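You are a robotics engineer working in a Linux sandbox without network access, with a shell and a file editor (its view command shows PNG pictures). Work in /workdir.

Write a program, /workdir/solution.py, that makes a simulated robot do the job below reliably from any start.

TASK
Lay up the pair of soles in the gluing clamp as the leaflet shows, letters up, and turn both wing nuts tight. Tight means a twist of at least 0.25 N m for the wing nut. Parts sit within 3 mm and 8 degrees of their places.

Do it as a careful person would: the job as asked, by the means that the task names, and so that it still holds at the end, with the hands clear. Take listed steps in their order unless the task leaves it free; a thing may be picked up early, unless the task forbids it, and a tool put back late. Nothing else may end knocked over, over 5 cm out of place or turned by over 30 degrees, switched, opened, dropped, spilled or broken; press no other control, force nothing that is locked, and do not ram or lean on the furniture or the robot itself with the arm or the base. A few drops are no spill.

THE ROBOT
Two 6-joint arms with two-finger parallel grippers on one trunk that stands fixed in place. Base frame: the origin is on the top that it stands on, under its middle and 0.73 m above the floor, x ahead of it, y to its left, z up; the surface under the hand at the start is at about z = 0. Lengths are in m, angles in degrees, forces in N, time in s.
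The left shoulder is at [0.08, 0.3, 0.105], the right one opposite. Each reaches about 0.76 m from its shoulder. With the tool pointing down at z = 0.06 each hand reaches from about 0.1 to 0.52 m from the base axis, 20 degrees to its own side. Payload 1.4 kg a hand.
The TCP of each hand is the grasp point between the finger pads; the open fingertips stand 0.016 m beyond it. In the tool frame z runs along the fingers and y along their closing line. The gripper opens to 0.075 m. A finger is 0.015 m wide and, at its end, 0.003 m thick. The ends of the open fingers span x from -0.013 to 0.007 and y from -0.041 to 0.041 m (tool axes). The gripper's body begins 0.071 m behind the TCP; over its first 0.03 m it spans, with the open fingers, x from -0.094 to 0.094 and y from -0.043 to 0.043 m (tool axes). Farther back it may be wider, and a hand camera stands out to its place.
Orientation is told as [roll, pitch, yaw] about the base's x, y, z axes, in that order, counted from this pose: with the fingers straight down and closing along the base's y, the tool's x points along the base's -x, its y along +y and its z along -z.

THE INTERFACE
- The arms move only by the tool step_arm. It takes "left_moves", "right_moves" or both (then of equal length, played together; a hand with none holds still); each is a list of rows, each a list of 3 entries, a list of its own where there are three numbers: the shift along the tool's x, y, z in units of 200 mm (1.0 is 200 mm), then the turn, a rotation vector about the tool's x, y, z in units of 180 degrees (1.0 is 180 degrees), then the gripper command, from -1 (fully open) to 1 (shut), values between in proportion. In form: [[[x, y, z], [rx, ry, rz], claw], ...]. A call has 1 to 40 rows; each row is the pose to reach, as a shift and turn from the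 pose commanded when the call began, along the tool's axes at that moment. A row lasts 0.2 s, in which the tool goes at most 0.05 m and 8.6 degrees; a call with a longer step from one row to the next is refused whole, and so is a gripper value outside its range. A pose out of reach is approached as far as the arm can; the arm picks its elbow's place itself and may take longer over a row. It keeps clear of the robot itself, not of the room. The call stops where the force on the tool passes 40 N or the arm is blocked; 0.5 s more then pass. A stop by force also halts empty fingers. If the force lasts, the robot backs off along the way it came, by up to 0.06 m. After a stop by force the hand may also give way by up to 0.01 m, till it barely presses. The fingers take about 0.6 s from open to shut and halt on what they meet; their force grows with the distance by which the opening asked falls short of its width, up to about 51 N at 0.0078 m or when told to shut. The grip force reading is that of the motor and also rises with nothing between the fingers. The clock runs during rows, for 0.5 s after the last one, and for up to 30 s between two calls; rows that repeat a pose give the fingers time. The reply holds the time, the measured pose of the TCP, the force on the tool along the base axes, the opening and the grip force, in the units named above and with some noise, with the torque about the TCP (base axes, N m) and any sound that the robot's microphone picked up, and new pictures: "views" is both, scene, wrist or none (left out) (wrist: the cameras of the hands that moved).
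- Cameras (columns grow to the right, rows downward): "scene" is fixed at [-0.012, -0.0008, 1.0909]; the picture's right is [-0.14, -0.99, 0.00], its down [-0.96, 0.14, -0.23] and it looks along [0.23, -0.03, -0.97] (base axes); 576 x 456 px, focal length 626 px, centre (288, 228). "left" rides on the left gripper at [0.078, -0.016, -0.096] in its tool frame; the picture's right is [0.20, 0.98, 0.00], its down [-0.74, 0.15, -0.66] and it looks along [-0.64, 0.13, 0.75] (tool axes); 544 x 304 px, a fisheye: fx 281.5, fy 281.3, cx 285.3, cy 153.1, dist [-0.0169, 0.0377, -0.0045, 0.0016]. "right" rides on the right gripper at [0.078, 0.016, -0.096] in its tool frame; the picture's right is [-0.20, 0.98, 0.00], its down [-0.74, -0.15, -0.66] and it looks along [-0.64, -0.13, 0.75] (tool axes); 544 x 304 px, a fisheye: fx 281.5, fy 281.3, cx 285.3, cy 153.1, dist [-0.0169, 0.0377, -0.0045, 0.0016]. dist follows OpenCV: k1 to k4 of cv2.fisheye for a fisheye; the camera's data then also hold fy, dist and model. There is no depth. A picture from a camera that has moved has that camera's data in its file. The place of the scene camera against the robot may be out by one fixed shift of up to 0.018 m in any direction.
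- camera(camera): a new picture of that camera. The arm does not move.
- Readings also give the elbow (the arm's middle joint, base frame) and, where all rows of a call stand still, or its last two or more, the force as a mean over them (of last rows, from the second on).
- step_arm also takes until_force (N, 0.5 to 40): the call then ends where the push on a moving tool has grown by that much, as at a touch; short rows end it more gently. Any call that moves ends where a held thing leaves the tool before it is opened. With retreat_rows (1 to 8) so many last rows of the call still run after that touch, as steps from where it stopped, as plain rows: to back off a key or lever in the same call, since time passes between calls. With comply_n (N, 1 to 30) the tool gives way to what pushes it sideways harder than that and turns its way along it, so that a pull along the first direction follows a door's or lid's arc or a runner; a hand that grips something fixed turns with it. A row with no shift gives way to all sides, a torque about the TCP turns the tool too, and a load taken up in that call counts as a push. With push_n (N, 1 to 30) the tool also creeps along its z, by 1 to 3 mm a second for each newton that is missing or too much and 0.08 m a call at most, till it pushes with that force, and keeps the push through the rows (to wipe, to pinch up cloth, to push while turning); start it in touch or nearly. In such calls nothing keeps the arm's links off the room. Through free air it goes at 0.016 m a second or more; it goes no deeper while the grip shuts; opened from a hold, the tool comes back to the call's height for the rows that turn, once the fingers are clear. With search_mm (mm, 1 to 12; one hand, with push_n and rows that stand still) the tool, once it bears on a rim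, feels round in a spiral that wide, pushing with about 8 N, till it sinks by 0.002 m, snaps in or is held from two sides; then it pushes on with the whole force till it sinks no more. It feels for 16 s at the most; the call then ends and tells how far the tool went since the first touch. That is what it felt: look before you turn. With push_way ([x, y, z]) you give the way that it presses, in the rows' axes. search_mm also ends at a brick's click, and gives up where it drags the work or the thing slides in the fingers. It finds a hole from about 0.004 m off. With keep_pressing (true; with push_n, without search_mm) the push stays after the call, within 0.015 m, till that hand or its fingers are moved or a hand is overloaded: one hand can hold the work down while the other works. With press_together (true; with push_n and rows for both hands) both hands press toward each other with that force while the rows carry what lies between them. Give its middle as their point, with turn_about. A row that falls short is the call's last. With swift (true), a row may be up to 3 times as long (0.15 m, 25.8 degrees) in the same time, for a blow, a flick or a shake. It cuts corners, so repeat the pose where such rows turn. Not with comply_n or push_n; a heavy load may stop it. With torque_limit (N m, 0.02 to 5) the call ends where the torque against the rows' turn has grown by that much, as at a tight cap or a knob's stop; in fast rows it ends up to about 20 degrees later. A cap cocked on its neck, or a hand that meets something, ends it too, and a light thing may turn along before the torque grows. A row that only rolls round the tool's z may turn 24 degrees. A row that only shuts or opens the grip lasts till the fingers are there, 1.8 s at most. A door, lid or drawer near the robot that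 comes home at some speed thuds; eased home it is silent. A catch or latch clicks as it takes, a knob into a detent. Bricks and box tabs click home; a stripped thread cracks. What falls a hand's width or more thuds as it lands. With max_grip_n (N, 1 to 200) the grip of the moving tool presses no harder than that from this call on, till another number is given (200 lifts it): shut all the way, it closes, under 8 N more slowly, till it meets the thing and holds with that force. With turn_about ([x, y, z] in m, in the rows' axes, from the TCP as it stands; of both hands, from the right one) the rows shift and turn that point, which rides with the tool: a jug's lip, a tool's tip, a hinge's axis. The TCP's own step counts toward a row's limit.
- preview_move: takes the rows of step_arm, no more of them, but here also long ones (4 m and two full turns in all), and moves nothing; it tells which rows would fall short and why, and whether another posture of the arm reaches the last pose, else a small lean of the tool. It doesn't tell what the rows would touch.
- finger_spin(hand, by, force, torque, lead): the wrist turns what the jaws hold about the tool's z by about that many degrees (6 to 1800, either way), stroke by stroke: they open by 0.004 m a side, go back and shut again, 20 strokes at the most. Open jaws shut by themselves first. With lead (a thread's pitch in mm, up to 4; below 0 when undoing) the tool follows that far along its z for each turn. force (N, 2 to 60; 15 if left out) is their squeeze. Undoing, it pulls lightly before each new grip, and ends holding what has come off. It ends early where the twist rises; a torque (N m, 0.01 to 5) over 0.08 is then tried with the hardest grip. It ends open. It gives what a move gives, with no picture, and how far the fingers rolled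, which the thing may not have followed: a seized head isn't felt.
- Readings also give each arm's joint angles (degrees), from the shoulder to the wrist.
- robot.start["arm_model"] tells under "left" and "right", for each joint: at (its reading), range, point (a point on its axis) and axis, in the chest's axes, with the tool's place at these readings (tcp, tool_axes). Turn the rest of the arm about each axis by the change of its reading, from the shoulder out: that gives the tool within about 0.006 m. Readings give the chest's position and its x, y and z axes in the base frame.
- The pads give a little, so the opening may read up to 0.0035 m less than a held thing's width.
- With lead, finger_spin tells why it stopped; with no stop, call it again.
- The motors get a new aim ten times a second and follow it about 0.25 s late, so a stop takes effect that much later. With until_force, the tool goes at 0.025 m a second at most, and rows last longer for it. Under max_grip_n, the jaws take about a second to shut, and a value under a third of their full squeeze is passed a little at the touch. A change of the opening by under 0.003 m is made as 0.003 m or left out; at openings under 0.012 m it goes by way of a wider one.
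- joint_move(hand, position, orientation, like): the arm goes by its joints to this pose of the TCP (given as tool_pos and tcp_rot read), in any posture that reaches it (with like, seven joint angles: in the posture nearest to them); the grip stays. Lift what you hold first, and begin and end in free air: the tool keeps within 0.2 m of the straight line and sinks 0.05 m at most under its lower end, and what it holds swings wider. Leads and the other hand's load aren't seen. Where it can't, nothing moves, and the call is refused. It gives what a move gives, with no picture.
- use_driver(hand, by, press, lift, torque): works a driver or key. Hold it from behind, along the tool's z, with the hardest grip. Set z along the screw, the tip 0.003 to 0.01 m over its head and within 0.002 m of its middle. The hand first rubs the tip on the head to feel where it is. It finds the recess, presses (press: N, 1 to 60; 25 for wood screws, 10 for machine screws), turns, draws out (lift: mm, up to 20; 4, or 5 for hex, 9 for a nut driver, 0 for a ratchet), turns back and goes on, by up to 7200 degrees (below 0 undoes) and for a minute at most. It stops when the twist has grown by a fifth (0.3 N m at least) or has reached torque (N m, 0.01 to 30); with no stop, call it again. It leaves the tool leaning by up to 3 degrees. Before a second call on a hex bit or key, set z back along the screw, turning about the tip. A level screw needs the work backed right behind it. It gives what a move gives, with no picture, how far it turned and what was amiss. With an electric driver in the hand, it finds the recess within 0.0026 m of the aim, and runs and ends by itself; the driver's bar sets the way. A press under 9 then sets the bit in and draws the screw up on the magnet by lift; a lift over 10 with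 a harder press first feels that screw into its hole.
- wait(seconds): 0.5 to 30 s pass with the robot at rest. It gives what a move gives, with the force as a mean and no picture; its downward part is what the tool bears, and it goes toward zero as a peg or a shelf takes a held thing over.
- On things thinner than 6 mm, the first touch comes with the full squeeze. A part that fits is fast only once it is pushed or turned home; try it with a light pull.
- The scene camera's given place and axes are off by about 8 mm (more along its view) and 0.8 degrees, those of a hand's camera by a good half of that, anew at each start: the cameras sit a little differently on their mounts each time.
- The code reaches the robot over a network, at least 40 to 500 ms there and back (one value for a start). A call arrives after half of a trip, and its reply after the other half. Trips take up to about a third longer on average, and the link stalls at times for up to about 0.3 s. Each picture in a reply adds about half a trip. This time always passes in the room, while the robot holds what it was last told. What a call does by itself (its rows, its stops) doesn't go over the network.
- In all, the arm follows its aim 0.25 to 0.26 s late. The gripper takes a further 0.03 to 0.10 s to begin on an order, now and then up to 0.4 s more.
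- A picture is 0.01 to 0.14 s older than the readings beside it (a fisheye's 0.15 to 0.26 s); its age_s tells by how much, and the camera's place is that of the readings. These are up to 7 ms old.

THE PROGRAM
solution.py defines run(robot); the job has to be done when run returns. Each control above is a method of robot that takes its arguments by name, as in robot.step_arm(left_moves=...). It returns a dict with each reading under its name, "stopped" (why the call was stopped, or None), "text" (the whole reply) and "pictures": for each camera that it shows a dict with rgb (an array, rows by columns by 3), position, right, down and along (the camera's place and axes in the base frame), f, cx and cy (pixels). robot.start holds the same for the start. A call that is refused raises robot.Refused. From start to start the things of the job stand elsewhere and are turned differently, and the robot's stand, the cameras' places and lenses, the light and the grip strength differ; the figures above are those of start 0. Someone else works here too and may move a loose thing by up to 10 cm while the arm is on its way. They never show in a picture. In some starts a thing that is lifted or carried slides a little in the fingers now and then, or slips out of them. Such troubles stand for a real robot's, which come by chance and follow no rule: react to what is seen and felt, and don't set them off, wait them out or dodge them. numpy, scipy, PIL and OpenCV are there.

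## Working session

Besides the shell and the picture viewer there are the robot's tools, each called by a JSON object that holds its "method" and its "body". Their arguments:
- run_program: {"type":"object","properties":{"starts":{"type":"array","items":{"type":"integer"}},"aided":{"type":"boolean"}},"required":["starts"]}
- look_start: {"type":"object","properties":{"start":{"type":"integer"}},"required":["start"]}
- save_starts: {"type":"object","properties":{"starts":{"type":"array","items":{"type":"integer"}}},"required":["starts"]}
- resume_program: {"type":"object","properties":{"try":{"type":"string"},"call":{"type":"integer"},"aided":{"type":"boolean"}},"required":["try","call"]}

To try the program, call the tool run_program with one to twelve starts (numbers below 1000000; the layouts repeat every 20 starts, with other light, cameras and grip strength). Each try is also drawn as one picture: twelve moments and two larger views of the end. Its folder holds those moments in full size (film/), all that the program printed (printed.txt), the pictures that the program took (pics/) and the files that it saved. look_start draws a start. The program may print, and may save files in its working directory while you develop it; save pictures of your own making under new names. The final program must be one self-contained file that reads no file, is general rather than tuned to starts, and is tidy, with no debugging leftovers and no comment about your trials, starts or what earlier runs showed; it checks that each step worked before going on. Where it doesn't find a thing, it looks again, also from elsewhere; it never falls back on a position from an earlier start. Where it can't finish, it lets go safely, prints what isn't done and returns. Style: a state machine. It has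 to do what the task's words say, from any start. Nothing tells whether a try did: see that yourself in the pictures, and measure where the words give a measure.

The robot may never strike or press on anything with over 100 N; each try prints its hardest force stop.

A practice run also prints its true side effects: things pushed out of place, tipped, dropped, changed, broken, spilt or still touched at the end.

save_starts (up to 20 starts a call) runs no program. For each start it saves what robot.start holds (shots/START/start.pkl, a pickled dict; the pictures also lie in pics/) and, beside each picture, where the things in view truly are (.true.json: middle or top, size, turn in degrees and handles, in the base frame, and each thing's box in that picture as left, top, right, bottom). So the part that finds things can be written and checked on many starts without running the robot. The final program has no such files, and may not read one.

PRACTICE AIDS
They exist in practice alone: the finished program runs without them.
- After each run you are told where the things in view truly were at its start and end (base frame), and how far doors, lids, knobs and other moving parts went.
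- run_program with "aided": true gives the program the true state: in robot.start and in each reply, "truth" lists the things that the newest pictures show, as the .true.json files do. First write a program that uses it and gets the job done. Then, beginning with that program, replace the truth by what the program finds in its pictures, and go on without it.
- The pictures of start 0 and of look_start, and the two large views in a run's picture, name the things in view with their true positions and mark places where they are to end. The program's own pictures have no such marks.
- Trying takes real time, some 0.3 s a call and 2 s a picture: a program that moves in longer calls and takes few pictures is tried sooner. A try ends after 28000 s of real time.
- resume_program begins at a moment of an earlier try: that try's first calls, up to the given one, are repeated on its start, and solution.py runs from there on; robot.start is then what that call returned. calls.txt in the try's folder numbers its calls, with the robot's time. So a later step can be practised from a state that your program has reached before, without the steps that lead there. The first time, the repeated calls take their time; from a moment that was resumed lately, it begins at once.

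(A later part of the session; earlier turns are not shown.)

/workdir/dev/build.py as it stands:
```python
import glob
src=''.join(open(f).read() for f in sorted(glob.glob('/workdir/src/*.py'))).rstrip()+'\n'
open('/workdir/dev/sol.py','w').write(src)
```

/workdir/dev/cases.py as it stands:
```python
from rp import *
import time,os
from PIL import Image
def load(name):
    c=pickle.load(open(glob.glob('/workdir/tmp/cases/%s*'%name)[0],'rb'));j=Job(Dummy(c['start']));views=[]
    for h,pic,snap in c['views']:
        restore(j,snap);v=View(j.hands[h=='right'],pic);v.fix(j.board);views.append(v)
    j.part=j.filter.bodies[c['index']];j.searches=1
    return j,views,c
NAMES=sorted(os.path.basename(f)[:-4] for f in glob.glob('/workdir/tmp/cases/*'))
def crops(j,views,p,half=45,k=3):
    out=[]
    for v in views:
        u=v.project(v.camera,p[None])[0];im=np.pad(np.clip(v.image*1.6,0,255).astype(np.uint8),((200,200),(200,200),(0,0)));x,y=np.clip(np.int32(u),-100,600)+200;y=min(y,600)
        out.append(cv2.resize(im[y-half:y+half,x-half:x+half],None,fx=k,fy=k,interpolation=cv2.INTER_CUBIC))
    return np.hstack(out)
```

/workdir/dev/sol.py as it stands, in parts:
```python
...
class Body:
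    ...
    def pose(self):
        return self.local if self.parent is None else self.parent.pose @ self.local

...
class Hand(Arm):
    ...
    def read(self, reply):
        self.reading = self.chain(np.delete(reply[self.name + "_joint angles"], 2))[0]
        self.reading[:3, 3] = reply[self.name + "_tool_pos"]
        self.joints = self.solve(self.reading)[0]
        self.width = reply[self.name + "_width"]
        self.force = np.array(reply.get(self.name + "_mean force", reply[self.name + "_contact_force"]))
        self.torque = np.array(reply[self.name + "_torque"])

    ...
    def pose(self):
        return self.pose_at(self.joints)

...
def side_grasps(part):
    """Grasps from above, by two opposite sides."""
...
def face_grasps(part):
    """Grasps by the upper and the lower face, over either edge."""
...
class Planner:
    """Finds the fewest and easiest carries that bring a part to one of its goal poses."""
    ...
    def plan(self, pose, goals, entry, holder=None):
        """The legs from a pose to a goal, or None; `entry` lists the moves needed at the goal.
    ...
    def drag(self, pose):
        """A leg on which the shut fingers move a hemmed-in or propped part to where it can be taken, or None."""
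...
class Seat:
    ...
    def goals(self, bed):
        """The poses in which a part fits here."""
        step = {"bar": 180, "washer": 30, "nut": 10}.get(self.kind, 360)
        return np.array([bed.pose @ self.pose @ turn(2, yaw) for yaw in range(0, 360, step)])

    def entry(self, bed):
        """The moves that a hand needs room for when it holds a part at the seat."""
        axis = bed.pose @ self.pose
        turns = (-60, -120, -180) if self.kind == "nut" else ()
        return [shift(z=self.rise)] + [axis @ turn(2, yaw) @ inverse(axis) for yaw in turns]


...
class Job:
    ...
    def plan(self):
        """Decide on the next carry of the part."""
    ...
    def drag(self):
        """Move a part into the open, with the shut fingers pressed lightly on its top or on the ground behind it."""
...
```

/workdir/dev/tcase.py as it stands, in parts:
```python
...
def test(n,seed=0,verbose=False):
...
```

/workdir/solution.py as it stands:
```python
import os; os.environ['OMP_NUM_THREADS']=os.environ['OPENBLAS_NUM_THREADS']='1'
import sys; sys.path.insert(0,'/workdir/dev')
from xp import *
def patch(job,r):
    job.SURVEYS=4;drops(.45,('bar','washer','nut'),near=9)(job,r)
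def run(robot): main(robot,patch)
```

```bash
cat /tmp/bash_jobs.1000/5b0854899191/stdout; cd /workdir/dev; export OMP_NUM_THREADS=1 OPENBLAS_NUM_THREADS=1; (python3 tcase.py 0 > ../tmp/c0.txt 2>&1 &  python3 tcase.py 1 > ../tmp/c1.txt 2>&1; wait); sort ../tmp/c0.txt ../tmp/c1.txt | cut -c1-140
```

```text
112 101s lean for ['nut'] lost [] bad [('nut', 11, '(417.0 -286.7 16.2 | yaw -91.6 tilt 3.7)')]
119 39s lean for [] lost [] bad [('left outsole', 11, '(285.1 62.3 16.2 | yaw -2.2 tilt 0.2)'), ('nut', 214, '(427.0 83.5 18.7 | yaw -49.9 tilt 90.9)')]
207 40s lean for [] lost [] bad [('bar', 49, '(471.4 -218.3 9.7 | yaw 89.8 tilt 0.2)')]
48
200_574_washer   v4 stage 2 OK   true s0.69 q0.89 #0/v4 | false s0.21 q0.00 #0/v1 10s 
200_623_washer   v4 stage 2 OK   true s0.52 q0.89 #2/v4 | false s0.52 q0.88 #3/v4 10s 
200_713_nut      v4 stage 1 OK   true s0.56 q0.58 #0/v1 | false s0.35 q0.41 #9/v1 12s 
203_589_washer   v4 stage 2 OK   true s0.70 q0.88 #0/v4 | false s0.23 q0.00 #0/v4 10s 
203_639_washer   v2 stage 0 OK   true s0.88 q0.89 #0/v2 | false s0.00 q0.00 #0/v0 1s 
203_687_nut      v4 stage 2 OK   true s0.61 q0.73 #0/v4 | false s0.41 q0.53 #5/v1 28s 
206_475_washer   v4 stage 2 OK   true s0.72 q0.89 #0/v4 | false s0.26 q0.00 #1/v4 10s 
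206_545_nut      v2 stage 0 OK   true s0.29 q0.67 #2/v2 | false s0.30 q0.37 #0/v2 4s 
209_527_washer   v4 stage 0 OK   true s0.56 q0.79 #0/v2 | false s0.00 q0.00 #0/v0 1s 
211_786_washer   v4 stage 2 OK   true s0.78 q0.93 #0/v4 | false s0.25 q0.00 #0/v1 10s 
212_659_washer   v4 stage 2 OK   true s0.66 q0.95 #0/v4 | false s0.47 q0.00 #0/v4 10s 
212_708_nut      v4 stage 2 OK   true s0.38 q0.69 #0/v4 | false s0.35 q0.28 #2/v4 29s 
325_469_nut      v2 stage 0 OK   true s0.35 q0.88 #0/v2 | false s0.00 q0.00 #0/v0 2s 
500_322_washer   v4 stage 2 OK   true s0.60 q0.92 #0/v4 | false s0.29 q0.00 #1/v1 10s 
500_381_washer   v2 stage 0 OK   true s0.62 q0.89 #0/v2 | false s0.00 q0.00 #0/v0 1s 
501_389_nut      v2 stage 0 OK   true s0.52 q0.81 #0/v2 | false s0.00 q0.00 #0/v0 2s 
501_527_nut      v2 stage 0 OK   true s0.43 q0.91 #0/v2 | false s0.00 q0.00 #0/v0 2s 
502_425_washer   v4 stage 2 OK   true s0.41 q0.89 #0/v4 | false s0.28 q0.00 #0/v1 10s 
502_551_nut      v2 stage 0 OK   true s0.43 q0.92 #0/v2 | false s0.00 q0.00 #0/v0 2s 
502_670_nut      v2 stage 0 OK   true s0.57 q0.79 #0/v2 | false s0.46 q0.00 #3/v2 3s 
503_378_washer   v4 stage 2 OK   true s0.84 q0.89 #0/v4 | false s0.27 q0.00 #0/v4 10s 
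503_470_nut      v4 stage 1 OK   true s0.47 q0.65 #1/v4 | false s0.38 q0.42 #4/v1 12s 
503_626_nut      v4 stage 0 OK   true s0.48 q0.64 #0/v1 | false s0.38 q0.49 #5/v1 8s 
506_419_washer   v4 stage 0 OK   true s0.81 q0.85 #0/v2 | false s0.00 q0.00 #0/v0 1s 
506_651_nut      v2 stage 0 OK   true s0.54 q0.80 #0/v2 | false s0.00 q0.00 #0/v0 3s 
507_419_washer   v4 stage 0 OK   true s0.55 q0.87 #0/v2 | false s0.00 q0.00 #0/v0 1s 
508_572_nut      v2 stage 0 OK   true s0.64 q0.87 #0/v2 | false s0.00 q0.00 #0/v0 2s 
509_518_nut      v4 stage 2 BAD  true s0.35 q0.62 #0/v1 | false s0.26 q0.64 #22/v1 36s (-83.2 -37.8 12.9 | yaw -138.6 tilt 105.9)
513_389_nut      v2 stage 0 OK   true s0.38 q0.85 #0/v2 | false s0.00 q0.00 #0/v0 2s 
513_509_nut      v2 stage 0 OK   true s0.40 q0.87 #0/v2 | false s0.00 q0.00 #0/v0 3s 
514_339_washer   v4 stage 2 OK   true s0.76 q0.93 #1/v4 | false s0.29 q0.00 #0/v4 9s 
514_398_washer   v4 stage 1 OK   true s0.31 q0.91 #0/v4 | false s0.25 q0.00 #0/v1 5s 
516_353_washer   v2 stage 0 OK   true s0.42 q0.95 #0/v2 | false s0.00 q0.00 #0/v0 1s 
517_401_washer   v4 stage 2 OK   true s0.63 q0.92 #0/v4 | false s0.27 q0.00 #0/v4 10s 
```

```bash
cd /workdir/dev; export OMP_NUM_THREADS=1 OPENBLAS_NUM_THREADS=1; cp -r ../src ../bak/src_1230_1630; ls ../runs/028_start119 ../shots | head -40; for r in 028_start119 030_start207 028_start112; do grep -A15 "survey: bed" ../runs/$r/trace.txt | head -16 | grep -E "nut|bar"; echo; done; python3 - <<'E'
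import json,glob
for s in (19,7,12):
    f=glob.glob('/workdir/shots/%d/**/*scene*.true.json'%s,recursive=True)
    if f:
        T=json.load(open(f[0]));T=T if isinstance(T,list) else T.get('things',T)
        print(s,[str(t)[:110] for t in T if 'nut' in str(t)[:40] or 'bar' in str(t)[:40]])
E
cat > tmp_t.py <<'E'
from tcase import *
for n in ('507_419','209_527','514_398','509_518','206_545','212_708'):
    j,views,c=test(n);part=j.part
    if not part.known: continue
    j.seat=next(s for s in j.seats if s.part is None);j.options=list(itertools.product(j.hands,side_grasps(part)+face_grasps(part)))
    P=Planner(j.options,j.filter,j.board,part);legs=P.plan(part.pose,j.seat.goals(j.bed),j.seat.entry(j.bed))
    if legs: print('    legs',[(l.hand.name,l.grasp.tipping,fmt(l.grasp.pose@DOWN)) for l in legs])
    else:
        l=P.drag(part.pose);print('    drag',l and (l.hand.name,np.round((l.target-part.pose)[:3,3]*1e3)))
E
python3 tmp_t.py
```

```text
../runs/028_start119:
calls.txt
film
film.png
fits.pkl
log.pkl
pics
printed.txt
solution.py
steps.pkl
trace.txt

../shots:
0
1
10
11
12
13
14
15
16
17
18
19
2
3
4
5
6
7
8
9
     bar (474.3 7.8 9.8 | yaw 91.0 tilt 0.2) 
     bar (478.2 -213.4 9.5 | yaw -89.4 tilt 0.2) 
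     nut (354.9 252.5 21.9 | yaw -139.2 tilt 92.5) 
     nut (405.5 -192.4 17.3 | yaw 76.8 tilt 87.5)

     bar (469.1 -223.2 23.7 | yaw -88.1 tilt 98.4) 
     bar (471.6 0.1 9.5 | yaw 90.5 tilt 0.2) 
     nut (415.5 69.9 24.6 | yaw -71.8 tilt 91.3) 
     nut (423.5 -232.3 9.1 | yaw -90.0 tilt 0.0)

     bar (470.0 -266.7 9.9 | yaw 90.5 tilt 0.3) 
     bar (467.7 -55.0 9.5 | yaw 90.4 tilt 0.2) 
     nut (421.5 -282.3 10.3 | yaw 90.0 tilt 0.1) 
     nut (399.3 43.1 18.1 | yaw 70.5 tilt 87.7)

19 ["{'name': 'red clamp bar', 'centre': [0.48, -0.011, 0.015], 'size': [0.17, 0.02, 0.01], 'yaw': -90.0, 'tilt': 0", "{'name': 'red clamp bar', 'centre': [0.48, -0.221, 0.015], 'size': [0.17, 0.02, 0.01], 'yaw': -90.0, 'tilt': 0", "{'name': 'wing nut', 'centre': [0.424, 0.064, 0.019], 'size': [0.049, 0.017, 0.023], 'yaw': -50.0, 'tilt': 90,", "{'name': 'wing nut', 'centre': [0.417, -0.202, 0.019], 'size': [0.049, 0.017, 0.023], 'yaw': 76.0, 'tilt': 90,"]
7 ["{'name': 'red clamp bar', 'centre': [0.48, -0.011, 0.015], 'size': [0.17, 0.02, 0.01], 'yaw': -90.0, 'tilt': 0", "{'name': 'red clamp bar', 'centre': [0.48, -0.221, 0.015], 'size': [0.17, 0.02, 0.01], 'yaw': -90.0, 'tilt': 0", "{'name': 'wing nut', 'centre': [0.418, 0.053, 0.019], 'size': [0.049, 0.017, 0.023], 'yaw': -74.0, 'tilt': 90,", "{'name': 'wing nut', 'centre': [0.431, -0.236, 0.022], 'size': [0.049, 0.017, 0.023], 'yaw': -90.0, 'tilt': 0,"]
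12 ["{'name': 'red clamp bar', 'centre': [0.48, -0.061, 0.015], 'size': [0.17, 0.02, 0.01], 'yaw': -90.0, 'tilt': 0", "{'name': 'red clamp bar', 'centre': [0.48, -0.271, 0.015], 'size': [0.17, 0.02, 0.01], 'yaw': -90.0, 'tilt': 0", "{'name': 'wing nut', 'centre': [0.422, 0.034, 0.019], 'size': [0.049, 0.017, 0.023], 'yaw': 70.0, 'tilt': 90, ", "{'name': 'wing nut', 'centre': [0.431, -0.286, 0.022], 'size': [0.049, 0.017, 0.023], 'yaw': -90.0, 'tilt': 0,"]
507_419          v4 stage 0 OK   true s0.55 q0.87 #0/v2 | false s0.00 q0.00 #0/v0 1s 
    legs [('right', False, '(-1.4 -2.4 18.8 | yaw 60.0 tilt 10.0)')]
209_527          v4 stage 0 OK   true s0.56 q0.79 #0/v2 | false s0.00 q0.00 #0/v0 1s 
    drag None
514_398          v4 stage 1 OK   true s0.31 q0.91 #0/v4 | false s0.25 q0.00 #0/v1 4s 
    legs [('left', False, '(-0.0 0.0 18.0 | yaw -30.0 tilt 0.0)')]
509_518          v4 stage 2 BAD  true s0.35 q0.62 #0/v1 | false s0.26 q0.64 #22/v1 38s (-83.2 -37.8 12.9 | yaw -138.6 tilt 105.9)
    drag None
206_545          v2 stage 0 OK   true s0.29 q0.67 #2/v2 | false s0.30 q0.37 #0/v2 4s 
    legs [('right', False, '(0.0 -0.0 18.5 | yaw 180.0 tilt 0.0)')]
212_708          v4 stage 2 OK   true s0.38 q0.69 #0/v4 | false s0.35 q0.28 #2/v4 31s 
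    legs [('right', False, '(-0.0 0.0 18.5 | yaw 0.0 tilt 0.0)')]
```

```bash
cd /workdir; export OMP_NUM_THREADS=1 OPENBLAS_NUM_THREADS=1; python3 dev/build.py; cp solution.py dev/wrapper_drops.py; cp dev/sol.py solution.py; cp solution.py bak/solution_040.py; awk 'length>120' solution.py | wc -l; python3 -m pyflakes solution.py 2>&1 | head; python3 -c "import ast;ast.parse(open('solution.py').read());print('ok')"; grep -nE "open\(|import |pickle|truth" solution.py; wc -l solution.py; pgrep -fa python | head
```

```text
0
python3.13: No module named pyflakes
ok
9:import itertools
11:import cv2
12:import numpy as np
13:from scipy.interpolate import CubicSpline
14:from scipy.ndimage import gaussian_filter1d
15:from scipy.spatial.transform import Rotation
2102 solution.py
```

{"method": "run_program", "body": {"starts": [600,601,602,603,604,605,606,607,608,609,610,611]}}

```text
start 600: the program ran to its end; ended at 1459 s after 614 calls; force stops 0; side effects: none; picture: runs/040_start600/film.png
truly, at the start (base frame, m): steel clamp bed middle [0.188, -0.064, 0.049], turned -84.0 degrees; black left outsole middle [0.241, 0.108, 0.021], turned -3.0 degrees; white left midsole middle [0.241, -0.242, 0.022], turned 2.0 degrees; pink left footbed middle [0.241, 0.206, 0.021], turned -2.0 degrees; left wooden pressure pad middle [0.421, 0.248, 0.019], turned -84.0 degrees; black right outsole middle [0.241, -0.435, 0.021], turned 3.0 degrees; white right midsole middle [0.241, 0.307, 0.022], turned -2.0 degrees; pink right footbed middle [0.241, -0.337, 0.021], turned 2.0 degrees; right wooden pressure pad middle [0.43, -0.373, 0.019], turned -26.0 degrees; red clamp bar middle [0.43, 0.039, 0.015], turned -90.0 degrees; white nylon washer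 middle [0.381, 0.0, 0.014], turned -99.0 degrees; red clamp bar middle [0.43, -0.171, 0.015], turned -90.0 degrees; white nylon washer middle [0.378, -0.055, 0.014], turned -81.0 degrees; wing nut middle [0.357, 0.109, 0.019], turned -176.0 degrees; wing nut middle [0.371, -0.229, 0.019], turned 96.0 degrees; clamp leaflet middle [0.56, -0.08, 0.133], turned -90.0 degrees
truly, at the end (base frame, m): steel clamp bed middle [0.188, -0.064, 0.049], turned -84.0 degrees; black left outsole middle [0.182, -0.014, 0.022], turned 7.0 degrees; white left midsole middle [0.182, -0.012, 0.031], turned 6.0 degrees; pink left footbed middle [0.182, -0.014, 0.04], turned 7.0 degrees; left wooden pressure pad middle [0.182, -0.012, 0.052], turned 6.0 degrees; black right outsole middle [0.193, -0.115, 0.022], turned 6.0 degrees; white right midsole middle [0.193, -0.116, 0.031], turned 6.0 degrees; pink right footbed middle [0.193, -0.114, 0.039], turned 7.0 degrees; right wooden pressure pad middle [0.194, -0.115, 0.052], turned 6.0 degrees; red clamp bar middle [0.229, -0.06, 0.062], turned -84.0 degrees; white nylon washer middle [0.147, -0.069, 0.071], turned -167.0 degrees; red clamp bar middle [0.147, -0.069, 0.062], turned -84.0 degrees; white nylon washer middle [0.229, -0.059, 0.071], turned 59.0 degrees; wing nut middle [0.23, -0.06, 0.087], turned -36.0 degrees; wing nut middle [0.146, -0.069, 0.087], turned 176.0 degrees; teal work board middle [0.293, -0.066, 0.009], turned -90.0 degrees
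The soles are laid up and both wing nuts are tight

start 601: the program ran to its end; ended at 1270 s after 647 calls; force stops 0; side effects: none; picture: runs/040_start601/film.png
truly, at the start (base frame, m): steel clamp bed middle [0.293, -0.116, 0.049], turned -90.0 degrees; black left outsole middle [0.291, 0.058, 0.021], turned -3.0 degrees; white left midsole middle [0.291, -0.292, 0.022], turned 2.0 degrees; pink left footbed middle [0.291, 0.156, 0.021], turned -2.0 degrees; left wooden pressure pad middle [0.454, 0.274, 0.019], turned -63.0 degrees; black right outsole middle [0.291, -0.485, 0.021], turned 3.0 degrees; white right midsole middle [0.291, 0.257, 0.022], turned -2.0 degrees; pink right footbed middle [0.291, -0.387, 0.021], turned 2.0 degrees; right wooden pressure pad middle [0.475, -0.436, 0.019], turned 7.0 degrees; red clamp bar middle [0.48, -0.011, 0.015], turned -90.0 degrees; white nylon washer middle [0.431, -0.081, 0.014], turned -90.0 degrees; red clamp bar middle [0.48, -0.221, 0.015], turned -90.0 degrees; white nylon washer middle [0.392, 0.082, 0.014], turned 155.0 degrees; wing nut middle [0.431, 0.004, 0.022], turned -90.0 degrees; wing nut middle [0.404, -0.12, 0.018], turned 179.0 degrees; teal work board middle [0.343, -0.116, 0.009], turned -90.0 degrees
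truly, at the end (base frame, m): steel clamp bed middle [0.293, -0.116, 0.049], turned -90.0 degrees; black left outsole middle [0.292, -0.065, 0.022], turned 0.0 degrees; white left midsole middle [0.292, -0.064, 0.031], turned 0.0 degrees; pink left footbed middle [0.293, -0.065, 0.039], turned 1.0 degrees; left wooden pressure pad middle [0.293, -0.065, 0.052], turned -1.0 degrees; black right outsole middle [0.291, -0.168, 0.022], turned -1.0 degrees; white right midsole middle [0.291, -0.168, 0.03], turned 0.0 degrees; pink right footbed middle [0.291, -0.168, 0.039], turned 0.0 degrees; right wooden pressure pad middle [0.291, -0.166, 0.052], turned 1.0 degrees; red clamp bar middle [0.334, -0.117, 0.062], turned -90.0 degrees; white nylon washer middle [0.334, -0.118, 0.071], turned -55.0 degrees; red clamp bar middle [0.25, -0.115, 0.062], turned 89.0 degrees; white nylon washer middle [0.25, -0.115, 0.071], turned 111.0 degrees; wing nut middle [0.251, -0.116, 0.087], turned 11.0 degrees; wing nut middle [0.335, -0.117, 0.087], turned 114.0 degrees; teal work board middle [0.343, -0.116, 0.009], turned -90.0 degrees
The soles are laid up and both wing nuts are tight

start 602: the program ran to its end; ended at 1294 s after 658 calls; force stops 0; side effects: none; picture: runs/040_start602/film.png
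truly, at the start (base frame, m): steel clamp bed middle [0.293, -0.116, 0.049], turned -90.0 degrees; black left outsole middle [0.291, 0.058, 0.021], turned -3.0 degrees; white left midsole middle [0.291, -0.292, 0.022], turned 2.0 degrees; pink left footbed middle [0.291, 0.156, 0.021], turned -2.0 degrees; left wooden pressure pad middle [0.452, 0.212, 0.019], turned 90.0 degrees; black right outsole middle [0.291, -0.485, 0.021], turned 3.0 degrees; white right midsole middle [0.291, 0.257, 0.022], turned -2.0 degrees; pink right footbed middle [0.291, -0.387, 0.021], turned 2.0 degrees; right wooden pressure pad middle [0.479, -0.507, 0.019], turned 161.0 degrees; red clamp bar middle [0.48, -0.011, 0.015], turned -90.0 degrees; white nylon washer middle [0.431, -0.081, 0.014], turned -90.0 degrees; red clamp bar middle [0.48, -0.221, 0.015], turned -90.0 degrees; white nylon washer middle [0.431, -0.151, 0.014], turned -90.0 degrees; wing nut middle [0.41, 0.069, 0.019], turned 78.0 degrees; wing nut middle [0.431, -0.236, 0.022], turned -90.0 degrees; teal work board middle [0.343, -0.116, 0.009], turned -90.0 degrees
truly, at the end (base frame, m): steel clamp bed middle [0.293, -0.117, 0.049], turned -90.0 degrees; black left outsole middle [0.293, -0.065, 0.022], turned 1.0 degrees; white left midsole middle [0.293, -0.064, 0.031], turned 0.0 degrees; pink left footbed middle [0.294, -0.065, 0.04], turned 0.0 degrees; left wooden pressure pad middle [0.293, -0.065, 0.052], turned 0.0 degrees; black right outsole middle [0.291, -0.167, 0.022], turned 0.0 degrees; white right midsole middle [0.292, -0.168, 0.031], turned 0.0 degrees; pink right footbed middle [0.292, -0.167, 0.039], turned 0.0 degrees; right wooden pressure pad middle [0.293, -0.167, 0.052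], turned 0.0 degrees; red clamp bar middle [0.251, -0.116, 0.062], turned -90.0 degrees; white nylon washer middle [0.251, -0.117, 0.071], turned -83.0 degrees; red clamp bar middle [0.335, -0.117, 0.062], turned -90.0 degrees; white nylon washer middle [0.334, -0.117, 0.071], turned 69.0 degrees; wing nut middle [0.251, -0.117, 0.087], turned -24.0 degrees; wing nut middle [0.335, -0.117, 0.087], turned -73.0 degrees; teal work board middle [0.343, -0.116, 0.009], turned -90.0 degrees
The soles are laid up and both wing nuts are tight

start 603: the program ran to its end; ended at 1257 s after 651 calls; force stops 0; side effects: none; picture: runs/040_start603/film.png
truly, at the start (base frame, m): steel clamp bed middle [0.243, -0.066, 0.049], turned -90.0 degrees; black left outsole middle [0.241, 0.108, 0.021], turned -3.0 degrees; white left midsole middle [0.241, -0.242, 0.022], turned 2.0 degrees; pink left footbed middle [0.241, 0.206, 0.021], turned -2.0 degrees; left wooden pressure pad middle [0.416, 0.287, 0.019], turned 143.0 degrees; black right outsole middle [0.241, -0.435, 0.021], turned 3.0 degrees; white right midsole middle [0.241, 0.307, 0.022], turned -2.0 degrees; pink right footbed middle [0.241, -0.337, 0.021], turned 2.0 degrees; right wooden pressure pad middle [0.414, -0.393, 0.019], turned -45.0 degrees; red clamp bar middle [0.43, 0.039, 0.015], turned -90.0 degrees; white nylon washer middle [0.381, -0.031, 0.014], turned -90.0 degrees; red clamp bar middle [0.43, -0.171, 0.015], turned -90.0 degrees; white nylon washer middle [0.381, -0.101, 0.014], turned -90.0 degrees; wing nut middle [0.352, 0.145, 0.019], turned 70.0 degrees; wing nut middle [0.365, -0.156, 0.019], turned 113.0 degrees; clamp leaflet middle [0.56, -0.08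, 0.133], turned -90.0 degrees
truly, at the end (base frame, m): steel clamp bed middle [0.243, -0.067, 0.049], turned -90.0 degrees; black left outsole middle [0.243, -0.015, 0.022], turned 1.0 degrees; white left midsole middle [0.242, -0.015, 0.031], turned 0.0 degrees; pink left footbed middle [0.243, -0.015, 0.04], turned 1.0 degrees; left wooden pressure pad middle [0.244, -0.015, 0.052], turned -1.0 degrees; black right outsole middle [0.241, -0.118, 0.022], turned 0.0 degrees; white right midsole middle [0.242, -0.118, 0.031], turned 0.0 degrees; pink right footbed middle [0.243, -0.117, 0.039], turned -1.0 degrees; right wooden pressure pad middle [0.242, -0.117, 0.052], turned 0.0 degrees; red clamp bar middle [0.201, -0.066, 0.062], turned -91.0 degrees; white nylon washer middle [0.201, -0.066, 0.071], turned 42.0 degrees; red clamp bar middle [0.285, -0.067, 0.062], turned -90.0 degrees; white nylon washer middle [0.285, -0.066, 0.071], turned -102.0 degrees; wing nut middle [0.201, -0.067, 0.087], turned -21.0 degrees; wing nut middle [0.285, -0.067, 0.087], turned 134.0 degrees; teal work board middle [0.293, -0.066, 0.009], turned -90.0 degrees
The soles are laid up and both wing nuts are tight

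start 604: the program ran to its end; ended at 1195 s after 627 calls; force stops 1, the hardest at 40 N; side effects: none; picture: runs/040_start604/film.png
truly, at the start (base frame, m): steel clamp bed middle [0.293, -0.116, 0.049], turned -90.0 degrees; black left outsole middle [0.291, 0.058, 0.021], turned -3.0 degrees; white left midsole middle [0.291, -0.292, 0.022], turned 2.0 degrees; pink left footbed middle [0.291, 0.156, 0.021], turned -2.0 degrees; left wooden pressure pad middle [0.452, 0.212, 0.019], turned 90.0 degrees; black right outsole middle [0.291, -0.485, 0.021], turned 3.0 degrees; white right midsole middle [0.291, 0.257, 0.022], turned -2.0 degrees; pink right footbed middle [0.291, -0.387, 0.021], turned 2.0 degrees; right wooden pressure pad middle [0.48, -0.447, 0.019], turned 136.0 degrees; red clamp bar middle [0.48, -0.011, 0.015], turned -90.0 degrees; white nylon washer middle [0.416, -0.294, 0.014], turned -126.0 degrees; red clamp bar middle [0.48, -0.221, 0.015], turned -90.0 degrees; white nylon washer middle [0.419, -0.1, 0.014], turned 26.0 degrees; wing nut middle [0.431, 0.004, 0.022], turned -90.0 degrees; wing nut middle [0.431, -0.236, 0.022], turned -90.0 degrees; teal work board middle [0.343, -0.116, 0.009], turned -90.0 degrees
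truly, at the end (base frame, m): steel clamp bed middle [0.293, -0.117, 0.049], turned -90.0 degrees; black left outsole middle [0.292, -0.066, 0.022], turned -1.0 degrees; white left midsole middle [0.293, -0.066, 0.03], turned -1.0 degrees; pink left footbed middle [0.293, -0.065, 0.039], turned 0.0 degrees; left wooden pressure pad middle [0.293, -0.065, 0.052], turned 0.0 degrees; black right outsole middle [0.291, -0.169, 0.022], turned -2.0 degrees; white right midsole middle [0.294, -0.168, 0.03], turned -2.0 degrees; pink right footbed middle [0.293, -0.168, 0.039], turned -1.0 degrees; right wooden pressure pad middle [0.294, -0.17, 0.052], turned 1.0 degrees; red clamp bar middle [0.252, -0.116, 0.062], turned -89.0 degrees; white nylon washer middle [0.252, -0.117, 0.071], turned -120.0 degrees; red clamp bar middle [0.335, -0.117, 0.062], turned 90.0 degrees; white nylon washer middle [0.334, -0.117, 0.071], turned -28.0 degrees; wing nut middle [0.335, -0.117, 0.087], turned -74.0 degrees; wing nut middle [0.251, -0.116, 0.087], turned 162.0 degrees; teal work board middle [0.343, -0.116, 0.009], turned -90.0 degrees
The soles are laid up and both wing nuts are tight

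start 605: the program ran to its end; ended at 1309 s after 635 calls; force stops 0; side effects: none; picture: runs/040_start605/film.png
truly, at the start (base frame, m): steel clamp bed middle [0.293, -0.116, 0.049], turned -90.0 degrees; black left outsole middle [0.291, 0.058, 0.021], turned -3.0 degrees; white left midsole middle [0.291, -0.292, 0.022], turned 2.0 degrees; pink left footbed middle [0.291, 0.156, 0.021], turned -2.0 degrees; left wooden pressure pad middle [0.475, 0.233, 0.019], turned 27.0 degrees; black right outsole middle [0.291, -0.485, 0.021], turned 3.0 degrees; white right midsole middle [0.291, 0.257, 0.022], turned -2.0 degrees; pink right footbed middle [0.291, -0.387, 0.021], turned 2.0 degrees; right wooden pressure pad middle [0.487, -0.453, 0.019], turned -167.0 degrees; red clamp bar middle [0.48, -0.011, 0.015], turned -90.0 degrees; white nylon washer middle [0.415, -0.327, 0.014], turned -47.0 degrees; red clamp bar middle [0.48, -0.221, 0.015], turned -90.0 degrees; white nylon washer middle [0.419, 0.099, 0.014], turned -97.0 degrees; wing nut middle [0.431, 0.004, 0.022], turned -90.0 degrees; wing nut middle [0.412, -0.276, 0.019], turned 147.0 degrees; teal work board middle [0.343, -0.116, 0.009], turned -90.0 degrees
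truly, at the end (base frame, m): steel clamp bed middle [0.293, -0.117, 0.049], turned -90.0 degrees; black left outsole middle [0.294, -0.065, 0.022], turned 1.0 degrees; white left midsole middle [0.292, -0.065, 0.031], turned 0.0 degrees; pink left footbed middle [0.295, -0.066, 0.04], turned 1.0 degrees; left wooden pressure pad middle [0.293, -0.065, 0.052], turned 0.0 degrees; black right outsole middle [0.291, -0.168, 0.022], turned 0.0 degrees; white right midsole middle [0.292, -0.167, 0.031], turned 0.0 degrees; pink right footbed middle [0.292, -0.168, 0.039], turned 0.0 degrees; right wooden pressure pad middle [0.293, -0.167, 0.052], turned 0.0 degrees; red clamp bar middle [0.251, -0.117, 0.062], turned -90.0 degrees; white nylon washer middle [0.334, -0.117, 0.071], turned 141.0 degrees; red clamp bar middle [0.335, -0.117, 0.062], turned -90.0 degrees; white nylon washer middle [0.251, -0.117, 0.071], turned -158.0 degrees; wing nut middle [0.335, -0.117, 0.087], turned 134.0 degrees; wing nut middle [0.251, -0.117, 0.087], turned 163.0 degrees; teal work board middle [0.343, -0.116, 0.009], turned -90.0 degrees
The soles are laid up and both wing nuts are tight

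start 606: the program ran to its end; ended at 1281 s after 665 calls; force stops 0; side effects: none; picture: runs/040_start606/film.png
truly, at the start (base frame, m): steel clamp bed middle [0.243, -0.066, 0.049], turned -90.0 degrees; black left outsole middle [0.241, 0.108, 0.021], turned -3.0 degrees; white left midsole middle [0.241, -0.242, 0.022], turned 2.0 degrees; pink left footbed middle [0.241, 0.206, 0.021], turned -2.0 degrees; left wooden pressure pad middle [0.415, 0.291, 0.019], turned -110.0 degrees; black right outsole middle [0.241, -0.435, 0.021], turned 3.0 degrees; white right midsole middle [0.241, 0.307, 0.022], turned -2.0 degrees; pink right footbed middle [0.241, -0.337, 0.021], turned 2.0 degrees; right wooden pressure pad middle [0.389, -0.426, 0.019], turned -90.0 degrees; red clamp bar middle [0.43, 0.039, 0.015], turned -90.0 degrees; white nylon washer middle [0.374, 0.124, 0.014], turned -145.0 degrees; red clamp bar middle [0.43, -0.171, 0.015], turned -90.0 degrees; white nylon washer middle [0.366, -0.282, 0.014], turned 88.0 degrees; wing nut middle [0.381, 0.054, 0.022], turned -90.0 degrees; wing nut middle [0.374, -0.231, 0.019], turned 88.0 degrees; clamp leaflet middle [0.56, -0.08, 0.133], turned -90.0 degrees
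truly, at the end (base frame, m): steel clamp bed middle [0.243, -0.067, 0.049], turned -90.0 degrees; black left outsole middle [0.243, -0.015, 0.022], turned 1.0 degrees; white left midsole middle [0.243, -0.014, 0.031], turned 0.0 degrees; pink left footbed middle [0.244, -0.015, 0.039], turned 0.0 degrees; left wooden pressure pad middle [0.244, -0.015, 0.052], turned 0.0 degrees; black right outsole middle [0.242, -0.118, 0.022], turned 0.0 degrees; white right midsole middle [0.242, -0.118, 0.03], turned 0.0 degrees; pink right footbed middle [0.244, -0.117, 0.039], turned -1.0 degrees; right wooden pressure pad middle [0.243, -0.118, 0.052], turned 0.0 degrees; red clamp bar middle [0.286, -0.066, 0.062], turned -90.0 degrees; white nylon washer middle [0.285, -0.067, 0.071], turned -139.0 degrees; red clamp bar middle [0.202, -0.066, 0.062], turned -90.0 degrees; white nylon washer middle [0.202, -0.066, 0.071], turned 152.0 degrees; wing nut middle [0.285, -0.067, 0.087], turned 109.0 degrees; wing nut middle [0.201, -0.066, 0.087], turned 156.0 degrees; teal work board middle [0.293, -0.066, 0.009], turned -90.0 degrees
The soles are laid up and both wing nuts are tight

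start 607: the program ran to its end; ended at 1467 s after 644 calls; force stops 0; side effects: none; picture: runs/040_start607/film.png
truly, at the start (base frame, m): steel clamp bed middle [0.293, -0.116, 0.049], turned -90.0 degrees; black left outsole middle [0.291, 0.058, 0.021], turned -3.0 degrees; white left midsole middle [0.291, -0.292, 0.022], turned 2.0 degrees; pink left footbed middle [0.291, 0.156, 0.021], turned -2.0 degrees; left wooden pressure pad middle [0.469, 0.253, 0.019], turned 112.0 degrees; black right outsole middle [0.291, -0.485, 0.021], turned 3.0 degrees; white right midsole middle [0.291, 0.257, 0.022], turned -2.0 degrees; pink right footbed middle [0.291, -0.387, 0.021], turned 2.0 degrees; right wooden pressure pad middle [0.47, -0.487, 0.019], turned 105.0 degrees; red clamp bar middle [0.48, -0.011, 0.015], turned -90.0 degrees; white nylon washer middle [0.422, -0.038, 0.014], turned -74.0 degrees; red clamp bar middle [0.48, -0.221, 0.015], turned -90.0 degrees; white nylon washer middle [0.431, -0.151, 0.014], turned -90.0 degrees; wing nut middle [0.418, 0.053, 0.019], turned -74.0 degrees; wing nut middle [0.431, -0.236, 0.022], turned -90.0 degrees; teal work board middle [0.343, -0.116, 0.009], turned -90.0 degrees
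truly, at the end (base frame, m): steel clamp bed middle [0.293, -0.117, 0.049], turned -90.0 degrees; black left outsole middle [0.292, -0.064, 0.022], turned 1.0 degrees; white left midsole middle [0.292, -0.065, 0.031], turned 0.0 degrees; pink left footbed middle [0.293, -0.064, 0.04], turned 0.0 degrees; left wooden pressure pad middle [0.294, -0.065, 0.052], turned -1.0 degrees; black right outsole middle [0.291, -0.168, 0.022], turned 0.0 degrees; white right midsole middle [0.292, -0.168, 0.031], turned 0.0 degrees; pink right footbed middle [0.292, -0.167, 0.039], turned 0.0 degrees; right wooden pressure pad middle [0.293, -0.168, 0.052], turned 0.0 degrees; red clamp bar middle [0.251, -0.116, 0.062], turned -90.0 degrees; white nylon washer middle [0.25, -0.117, 0.071], turned -132.0 degrees; red clamp bar middle [0.335, -0.117, 0.062], turned -90.0 degrees; white nylon washer middle [0.336, -0.117, 0.071], turned 97.0 degrees; wing nut middle [0.251, -0.116, 0.087], turned -26.0 degrees; wing nut middle [0.335, -0.117, 0.087], turned -64.0 degrees; teal work board middle [0.343, -0.116, 0.009], turned -90.0 degrees
The soles are laid up and both wing nuts are tight

start 608: the program ran to its end; ended at 1604 s after 832 calls; force stops 0; side effects: none; picture: runs/040_start608/film.png
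truly, at the start (base frame, m): steel clamp bed middle [0.293, -0.116, 0.049], turned -90.0 degrees; black left outsole middle [0.291, 0.058, 0.021], turned -3.0 degrees; white left midsole middle [0.291, -0.292, 0.022], turned 2.0 degrees; pink left footbed middle [0.291, 0.156, 0.021], turned -2.0 degrees; left wooden pressure pad middle [0.452, 0.212, 0.019], turned 90.0 degrees; black right outsole middle [0.291, -0.485, 0.021], turned 3.0 degrees; white right midsole middle [0.291, 0.257, 0.022], turned -2.0 degrees; pink right footbed middle [0.291, -0.387, 0.021], turned 2.0 degrees; right wooden pressure pad middle [0.455, -0.466, 0.019], turned -101.0 degrees; red clamp bar middle [0.48, -0.011, 0.015], turned -90.0 degrees; white nylon washer middle [0.417, -0.049, 0.014], turned 40.0 degrees; red clamp bar middle [0.48, -0.221, 0.015], turned -90.0 degrees; white nylon washer middle [0.409, -0.115, 0.014], turned 83.0 degrees; wing nut middle [0.431, 0.004, 0.022], turned -90.0 degrees; wing nut middle [0.421, -0.281, 0.019], turned -50.0 degrees; teal work board middle [0.343, -0.116, 0.009], turned -90.0 degrees
truly, at the end (base frame, m): steel clamp bed middle [0.293, -0.116, 0.049], turned -90.0 degrees; black left outsole middle [0.292, -0.064, 0.022], turned 1.0 degrees; white left midsole middle [0.293, -0.065, 0.031], turned -1.0 degrees; pink left footbed middle [0.294, -0.065, 0.04], turned -1.0 degrees; left wooden pressure pad middle [0.294, -0.064, 0.052], turned -1.0 degrees; black right outsole middle [0.291, -0.167, 0.022], turned 0.0 degrees; white right midsole middle [0.291, -0.167, 0.031], turned 0.0 degrees; pink right footbed middle [0.291, -0.168, 0.039], turned 0.0 degrees; right wooden pressure pad middle [0.293, -0.168, 0.052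], turned 0.0 degrees; red clamp bar middle [0.251, -0.115, 0.062], turned -90.0 degrees; white nylon washer middle [0.251, -0.115, 0.071], turned -155.0 degrees; red clamp bar middle [0.335, -0.117, 0.062], turned -90.0 degrees; white nylon washer middle [0.335, -0.117, 0.071], turned 51.0 degrees; wing nut middle [0.335, -0.117, 0.087], turned -54.0 degrees; wing nut middle [0.251, -0.116, 0.087], turned 159.0 degrees; teal work board middle [0.343, -0.116, 0.009], turned -90.0 degrees
The nut did not go down into its place
The nut did not go down into its place
The soles are laid up and both wing nuts are tight

start 609: the program ran to its end; ended at 1369 s after 672 calls; force stops 0; side effects: none; picture: runs/040_start609/film.png
truly, at the start (base frame, m): steel clamp bed middle [0.254, -0.082, 0.049], turned 2.0 degrees; black left outsole middle [0.291, 0.058, 0.021], turned -3.0 degrees; white left midsole middle [0.291, -0.292, 0.022], turned 2.0 degrees; pink left footbed middle [0.291, 0.156, 0.021], turned -2.0 degrees; left wooden pressure pad middle [0.476, 0.233, 0.019], turned 164.0 degrees; black right outsole middle [0.291, -0.485, 0.021], turned 3.0 degrees; white right midsole middle [0.291, 0.257, 0.022], turned -2.0 degrees; pink right footbed middle [0.291, -0.387, 0.021], turned 2.0 degrees; right wooden pressure pad middle [0.492, -0.479, 0.019], turned 179.0 degrees; red clamp bar middle [0.48, -0.011, 0.015], turned -90.0 degrees; white nylon washer middle [0.431, -0.081, 0.014], turned -90.0 degrees; red clamp bar middle [0.48, -0.221, 0.015], turned -90.0 degrees; white nylon washer middle [0.431, -0.151, 0.014], turned -90.0 degrees; wing nut middle [0.431, 0.004, 0.022], turned -90.0 degrees; wing nut middle [0.431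, -0.236, 0.022], turned -90.0 degrees; teal work board middle [0.343, -0.116, 0.009], turned -90.0 degrees
truly, at the end (base frame, m): steel clamp bed middle [0.254, -0.083, 0.049], turned 2.0 degrees; black left outsole middle [0.203, -0.085, 0.022], turned 92.0 degrees; white left midsole middle [0.203, -0.085, 0.03], turned 92.0 degrees; pink left footbed middle [0.203, -0.085, 0.039], turned 91.0 degrees; left wooden pressure pad middle [0.202, -0.084, 0.052], turned 91.0 degrees; black right outsole middle [0.307, -0.082, 0.021], turned 91.0 degrees; white right midsole middle [0.306, -0.082, 0.03], turned 91.0 degrees; pink right footbed middle [0.306, -0.082, 0.039], turned 92.0 degrees; right wooden pressure pad middle [0.306, -0.081, 0.052], turned 91.0 degrees; red clamp bar middle [0.254, -0.041, 0.062], turned -178.0 degrees; white nylon washer middle [0.252, -0.041, 0.071], turned 125.0 degrees; red clamp bar middle [0.256, -0.124, 0.062], turned 2.0 degrees; white nylon washer middle [0.256, -0.125, 0.071], turned -51.0 degrees; wing nut middle [0.253, -0.041, 0.087], turned 134.0 degrees; wing nut middle [0.256, -0.125, 0.087], turned -26.0 degrees; teal work board middle [0.343, -0.116, 0.009], turned -90.0 degrees
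The left footbed did not go down into its place
The left footbed did not go down into its place
The nut did not go down into its place
The soles are laid up and both wing nuts are tight

start 610: the program ran to its end; ended at 1394 s after 668 calls; force stops 0; side effects: none; picture: runs/040_start610/film.png
truly, at the start (base frame, m): steel clamp bed middle [0.293, -0.116, 0.049], turned -90.0 degrees; black left outsole middle [0.291, 0.058, 0.021], turned -3.0 degrees; white left midsole middle [0.291, -0.292, 0.022], turned 2.0 degrees; pink left footbed middle [0.291, 0.156, 0.021], turned -2.0 degrees; left wooden pressure pad middle [0.475, 0.246, 0.019], turned 33.0 degrees; black right outsole middle [0.291, -0.485, 0.021], turned 3.0 degrees; white right midsole middle [0.291, 0.257, 0.022], turned -2.0 degrees; pink right footbed middle [0.291, -0.387, 0.021], turned 2.0 degrees; right wooden pressure pad middle [0.452, -0.444, 0.019], turned -90.0 degrees; red clamp bar middle [0.48, -0.011, 0.015], turned -90.0 degrees; white nylon washer middle [0.431, -0.081, 0.014], turned -90.0 degrees; red clamp bar middle [0.48, -0.221, 0.015], turned -90.0 degrees; white nylon washer middle [0.431, -0.151, 0.014], turned -90.0 degrees; wing nut middle [0.399, 0.067, 0.019], turned -107.0 degrees; wing nut middle [0.413, -0.261, 0.019], turned -166.0 degrees; teal work board middle [0.343, -0.116, 0.009], turned -90.0 degrees
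truly, at the end (base frame, m): steel clamp bed middle [0.293, -0.117, 0.049], turned -90.0 degrees; black left outsole middle [0.292, -0.065, 0.022], turned 0.0 degrees; white left midsole middle [0.292, -0.066, 0.031], turned -1.0 degrees; pink left footbed middle [0.293, -0.066, 0.039], turned 1.0 degrees; left wooden pressure pad middle [0.293, -0.066, 0.052], turned 0.0 degrees; black right outsole middle [0.291, -0.169, 0.022], turned -1.0 degrees; white right midsole middle [0.292, -0.168, 0.03], turned -1.0 degrees; pink right footbed middle [0.293, -0.168, 0.039], turned 0.0 degrees; right wooden pressure pad middle [0.294, -0.169, 0.052], turned 0.0 degrees; red clamp bar middle [0.252, -0.117, 0.062], turned -89.0 degrees; white nylon washer middle [0.252, -0.117, 0.071], turned -26.0 degrees; red clamp bar middle [0.335, -0.116, 0.062], turned 90.0 degrees; white nylon washer middle [0.334, -0.117, 0.071], turned 39.0 degrees; wing nut middle [0.251, -0.117, 0.087], turned 12.0 degrees; wing nut middle [0.335, -0.117, 0.087], turned 122.0 degrees; teal work board middle [0.343, -0.116, 0.009], turned -90.0 degrees
The bar slipped out of the fingers
The nut slipped out of the fingers
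The soles are laid up and both wing nuts are tight

start 611: the program ran to its end; ended at 1334 s after 680 calls; force stops 1, the hardest at 40 N; side effects: none; picture: runs/040_start611/film.png
truly, at the start (base frame, m): steel clamp bed middle [0.293, -0.116, 0.049], turned -90.0 degrees; black left outsole middle [0.291, 0.058, 0.021], turned -3.0 degrees; white left midsole middle [0.291, -0.292, 0.022], turned 2.0 degrees; pink left footbed middle [0.291, 0.156, 0.021], turned -2.0 degrees; left wooden pressure pad middle [0.485, 0.249, 0.019], turned -49.0 degrees; black right outsole middle [0.291, -0.485, 0.021], turned 3.0 degrees; white right midsole middle [0.291, 0.257, 0.022], turned -2.0 degrees; pink right footbed middle [0.291, -0.387, 0.021], turned 2.0 degrees; right wooden pressure pad middle [0.464, -0.424, 0.019], turned -35.0 degrees; red clamp bar middle [0.48, -0.011, 0.015], turned -90.0 degrees; white nylon washer middle [0.395, 0.077, 0.014], turned 74.0 degrees; red clamp bar middle [0.48, -0.221, 0.015], turned -90.0 degrees; white nylon washer middle [0.396, -0.295, 0.014], turned -10.0 degrees; wing nut middle [0.431, 0.004, 0.022], turned -90.0 degrees; wing nut middle [0.415, -0.199, 0.019], turned 47.0 degrees; teal work board middle [0.343, -0.116, 0.009], turned -90.0 degrees
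truly, at the end (base frame, m): steel clamp bed middle [0.293, -0.117, 0.049], turned -90.0 degrees; black left outsole middle [0.293, -0.065, 0.022], turned 0.0 degrees; white left midsole middle [0.293, -0.065, 0.03], turned 0.0 degrees; pink left footbed middle [0.294, -0.066, 0.039], turned 0.0 degrees; left wooden pressure pad middle [0.293, -0.064, 0.052], turned 0.0 degrees; black right outsole middle [0.292, -0.168, 0.022], turned -1.0 degrees; white right midsole middle [0.293, -0.167, 0.03], turned -1.0 degrees; pink right footbed middle [0.293, -0.168, 0.039], turned -1.0 degrees; right wooden pressure pad middle [0.294, -0.169, 0.052], turned 0.0 degrees; red clamp bar middle [0.252, -0.116, 0.062], turned -89.0 degrees; white nylon washer middle [0.251, -0.117, 0.071], turned 53.0 degrees; red clamp bar middle [0.335, -0.117, 0.062], turned 90.0 degrees; white nylon washer middle [0.335, -0.117, 0.071], turned 57.0 degrees; wing nut middle [0.251, -0.116, 0.087], turned -163.0 degrees; wing nut middle [0.335, -0.117, 0.087], turned -72.0 degrees; teal work board middle [0.343, -0.116, 0.009], turned -90.0 degrees
The right outsole slipped out of the fingers
The left pad slipped out of the fingers
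The soles are laid up and both wing nuts are tight
```

```bash
cd /workdir; for d in runs/039_* runs/034_*; do awk -v d=$(basename $d) '/Step: /{s=$4" "$5} /seat\(/{l[s]=$0} END{for(k in l) if(k=="right outsole"||k=="left outsole"||k=="right midsole"){x=l[k]; sub(/.*seat/,"",x); print k, d, x}}' $d/trace.txt; done | sort | awk '{k=$1" "$2; gsub(/[(]/,"",$4); n[k]++; sx[k]+=$4; sy[k]+=$5; s[k]=s[k]" "$4","$5} END{for(k in n) print k, sx[k]/n[k], sy[k]/n[k], s[k]}'; awk '/Step: right outsole/,/Step: left midsole/' runs/039_start507/trace.txt | cut -c1-130; for s in 604 611; do head -3 runs/040_start$s/calls.txt | cut -c1-200; grep -n -i -E "stop|force" runs/040_start$s/calls.txt | grep -vi "max_grip" | cut -c1-220 | head; done; ls runs/040_start604
```

```text
left outsole -0.645833 -0.1  -0.9,-0.0 0.1,-0.2 0.3,-0.7 -1.0,0.6 0.6,-0.2 -1.1,-0.2 -0.7,-0.4 -0.9,0.5 -1.6,0.7 -0.7,-1.8 -1.8,1.0 -0.8,0.8 -0.7,-0.5 -0.9,-0.4 -0.0,-0.2 0.0,-0.1 -0.0,-0.1 -0.2,-0.8 -1.1,0.4 -2.4,-0.2 -0.2,-0.6 -1.1,0.5 -0.9,-0.1 0.5,-0.4
right midsole -0.0875 0.25  0.2,-0.5 1.1,0.3 -0.9,0.2 0.0,0.3 -0.4,0.3 0.7,-0.2 0.6,0.5 0.1,1.2 -0.8,0.4 -1.2,-0.1 -0.7,-0.2 -1.3,0.9 0.8,-1.1 -0.6,-0.2 0.6,0.8 0.1,0.5 0.2,0.1 0.6,0.4 -0.1,0.6 -1.2,0.5 -0.0,-0.9 -0.3,0.9 0.2,0.5 0.2,0.8
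right outsole -0.483333 -0.00833333  0.2,0.4 -0.1,0.2 -0.6,-0.9 -0.2,-0.4 0.1,-0.2 -0.1,0.3 -0.0,0.5 -1.2,-0.4 0.0,-0.1 -0.7,-0.9 -1.3,1.2 -1.1,-1.0 0.9,0.5 -0.8,-1.0 -1.3,-0.5 -0.5,0.7 0.1,0.1 0.3,0.7 -1.2,-0.2 -0.9,0.3 -0.3,0.5 -1.1,-0.6 -1.6,-0.6 -0.2,1.2
[62] ## Step: right outsole
[62] leg right final grasp (-24.0 -3.1 18.0 | yaw -4.8 tilt 0.0) to (284.5 -166.7 18.1 | yaw -0.1 tilt 0.1)
[65]  fit bed q0.92 n24 d1.8mm 0.3deg
[65]  fit right outsole q0.98 n54 d0.4mm 0.4deg (280.8 -483.3 17.3 | yaw 2.7 tilt 0.1)
[67]  fit bed q1.00 n13 d0.3mm 0.1deg
[67]  fit right outsole q0.90 n49 d0.5mm 0.3deg (281.5 -483.1 17.4 | yaw 2.7 tilt 0.3)
[72]  fit right outsole q0.76 n41 d0.5mm 1.1deg (281.2 -483.1 35.1 | yaw 3.6 tilt 0.5)
[72] grip width 50.2 inhand (-23.5 -2.9 19.0 | yaw -5.6 tilt 0.9)
[74]  fit bed q0.80 n210 d0.9mm 0.6deg
[74]  fit right outsole q0.75 n36 d1.5mm 0.7deg seat(0.4 -0.5 51.7 | yaw 0.9 tilt 1.2)
[76]  fit bed q0.82 n207 d0.6mm 0.1deg
[76]  fit right outsole q0.86 n35 d0.6mm 0.4deg seat(0.5 -0.8 45.8 | yaw -0.3 tilt 0.4)
[87]  fit bed q0.88 n207 d0.5mm 0.3deg
[87]  fit right outsole q0.83 n35 d0.5mm 0.6deg seat(1.1 0.7 -0.3 | yaw 0.1 tilt 0.6)
[90]  fit bed q0.85 n249 d0.9mm 0.1deg
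[90]  fit right outsole q1.00 n45 d0.8mm 0.8deg seat(0.3 0.7 -0.0 | yaw -0.7 tilt 0.2)
[90] t=171 wall 337
[90] ## Step: left midsole
1 1.6 s step_arm
2 1.7 s camera
3 4.8 s step_arm
1 1.7 s step_arm
2 1.8 s camera
3 5.0 s step_arm
calls.txt
film
film.png
pics
printed.txt
solution.py
```

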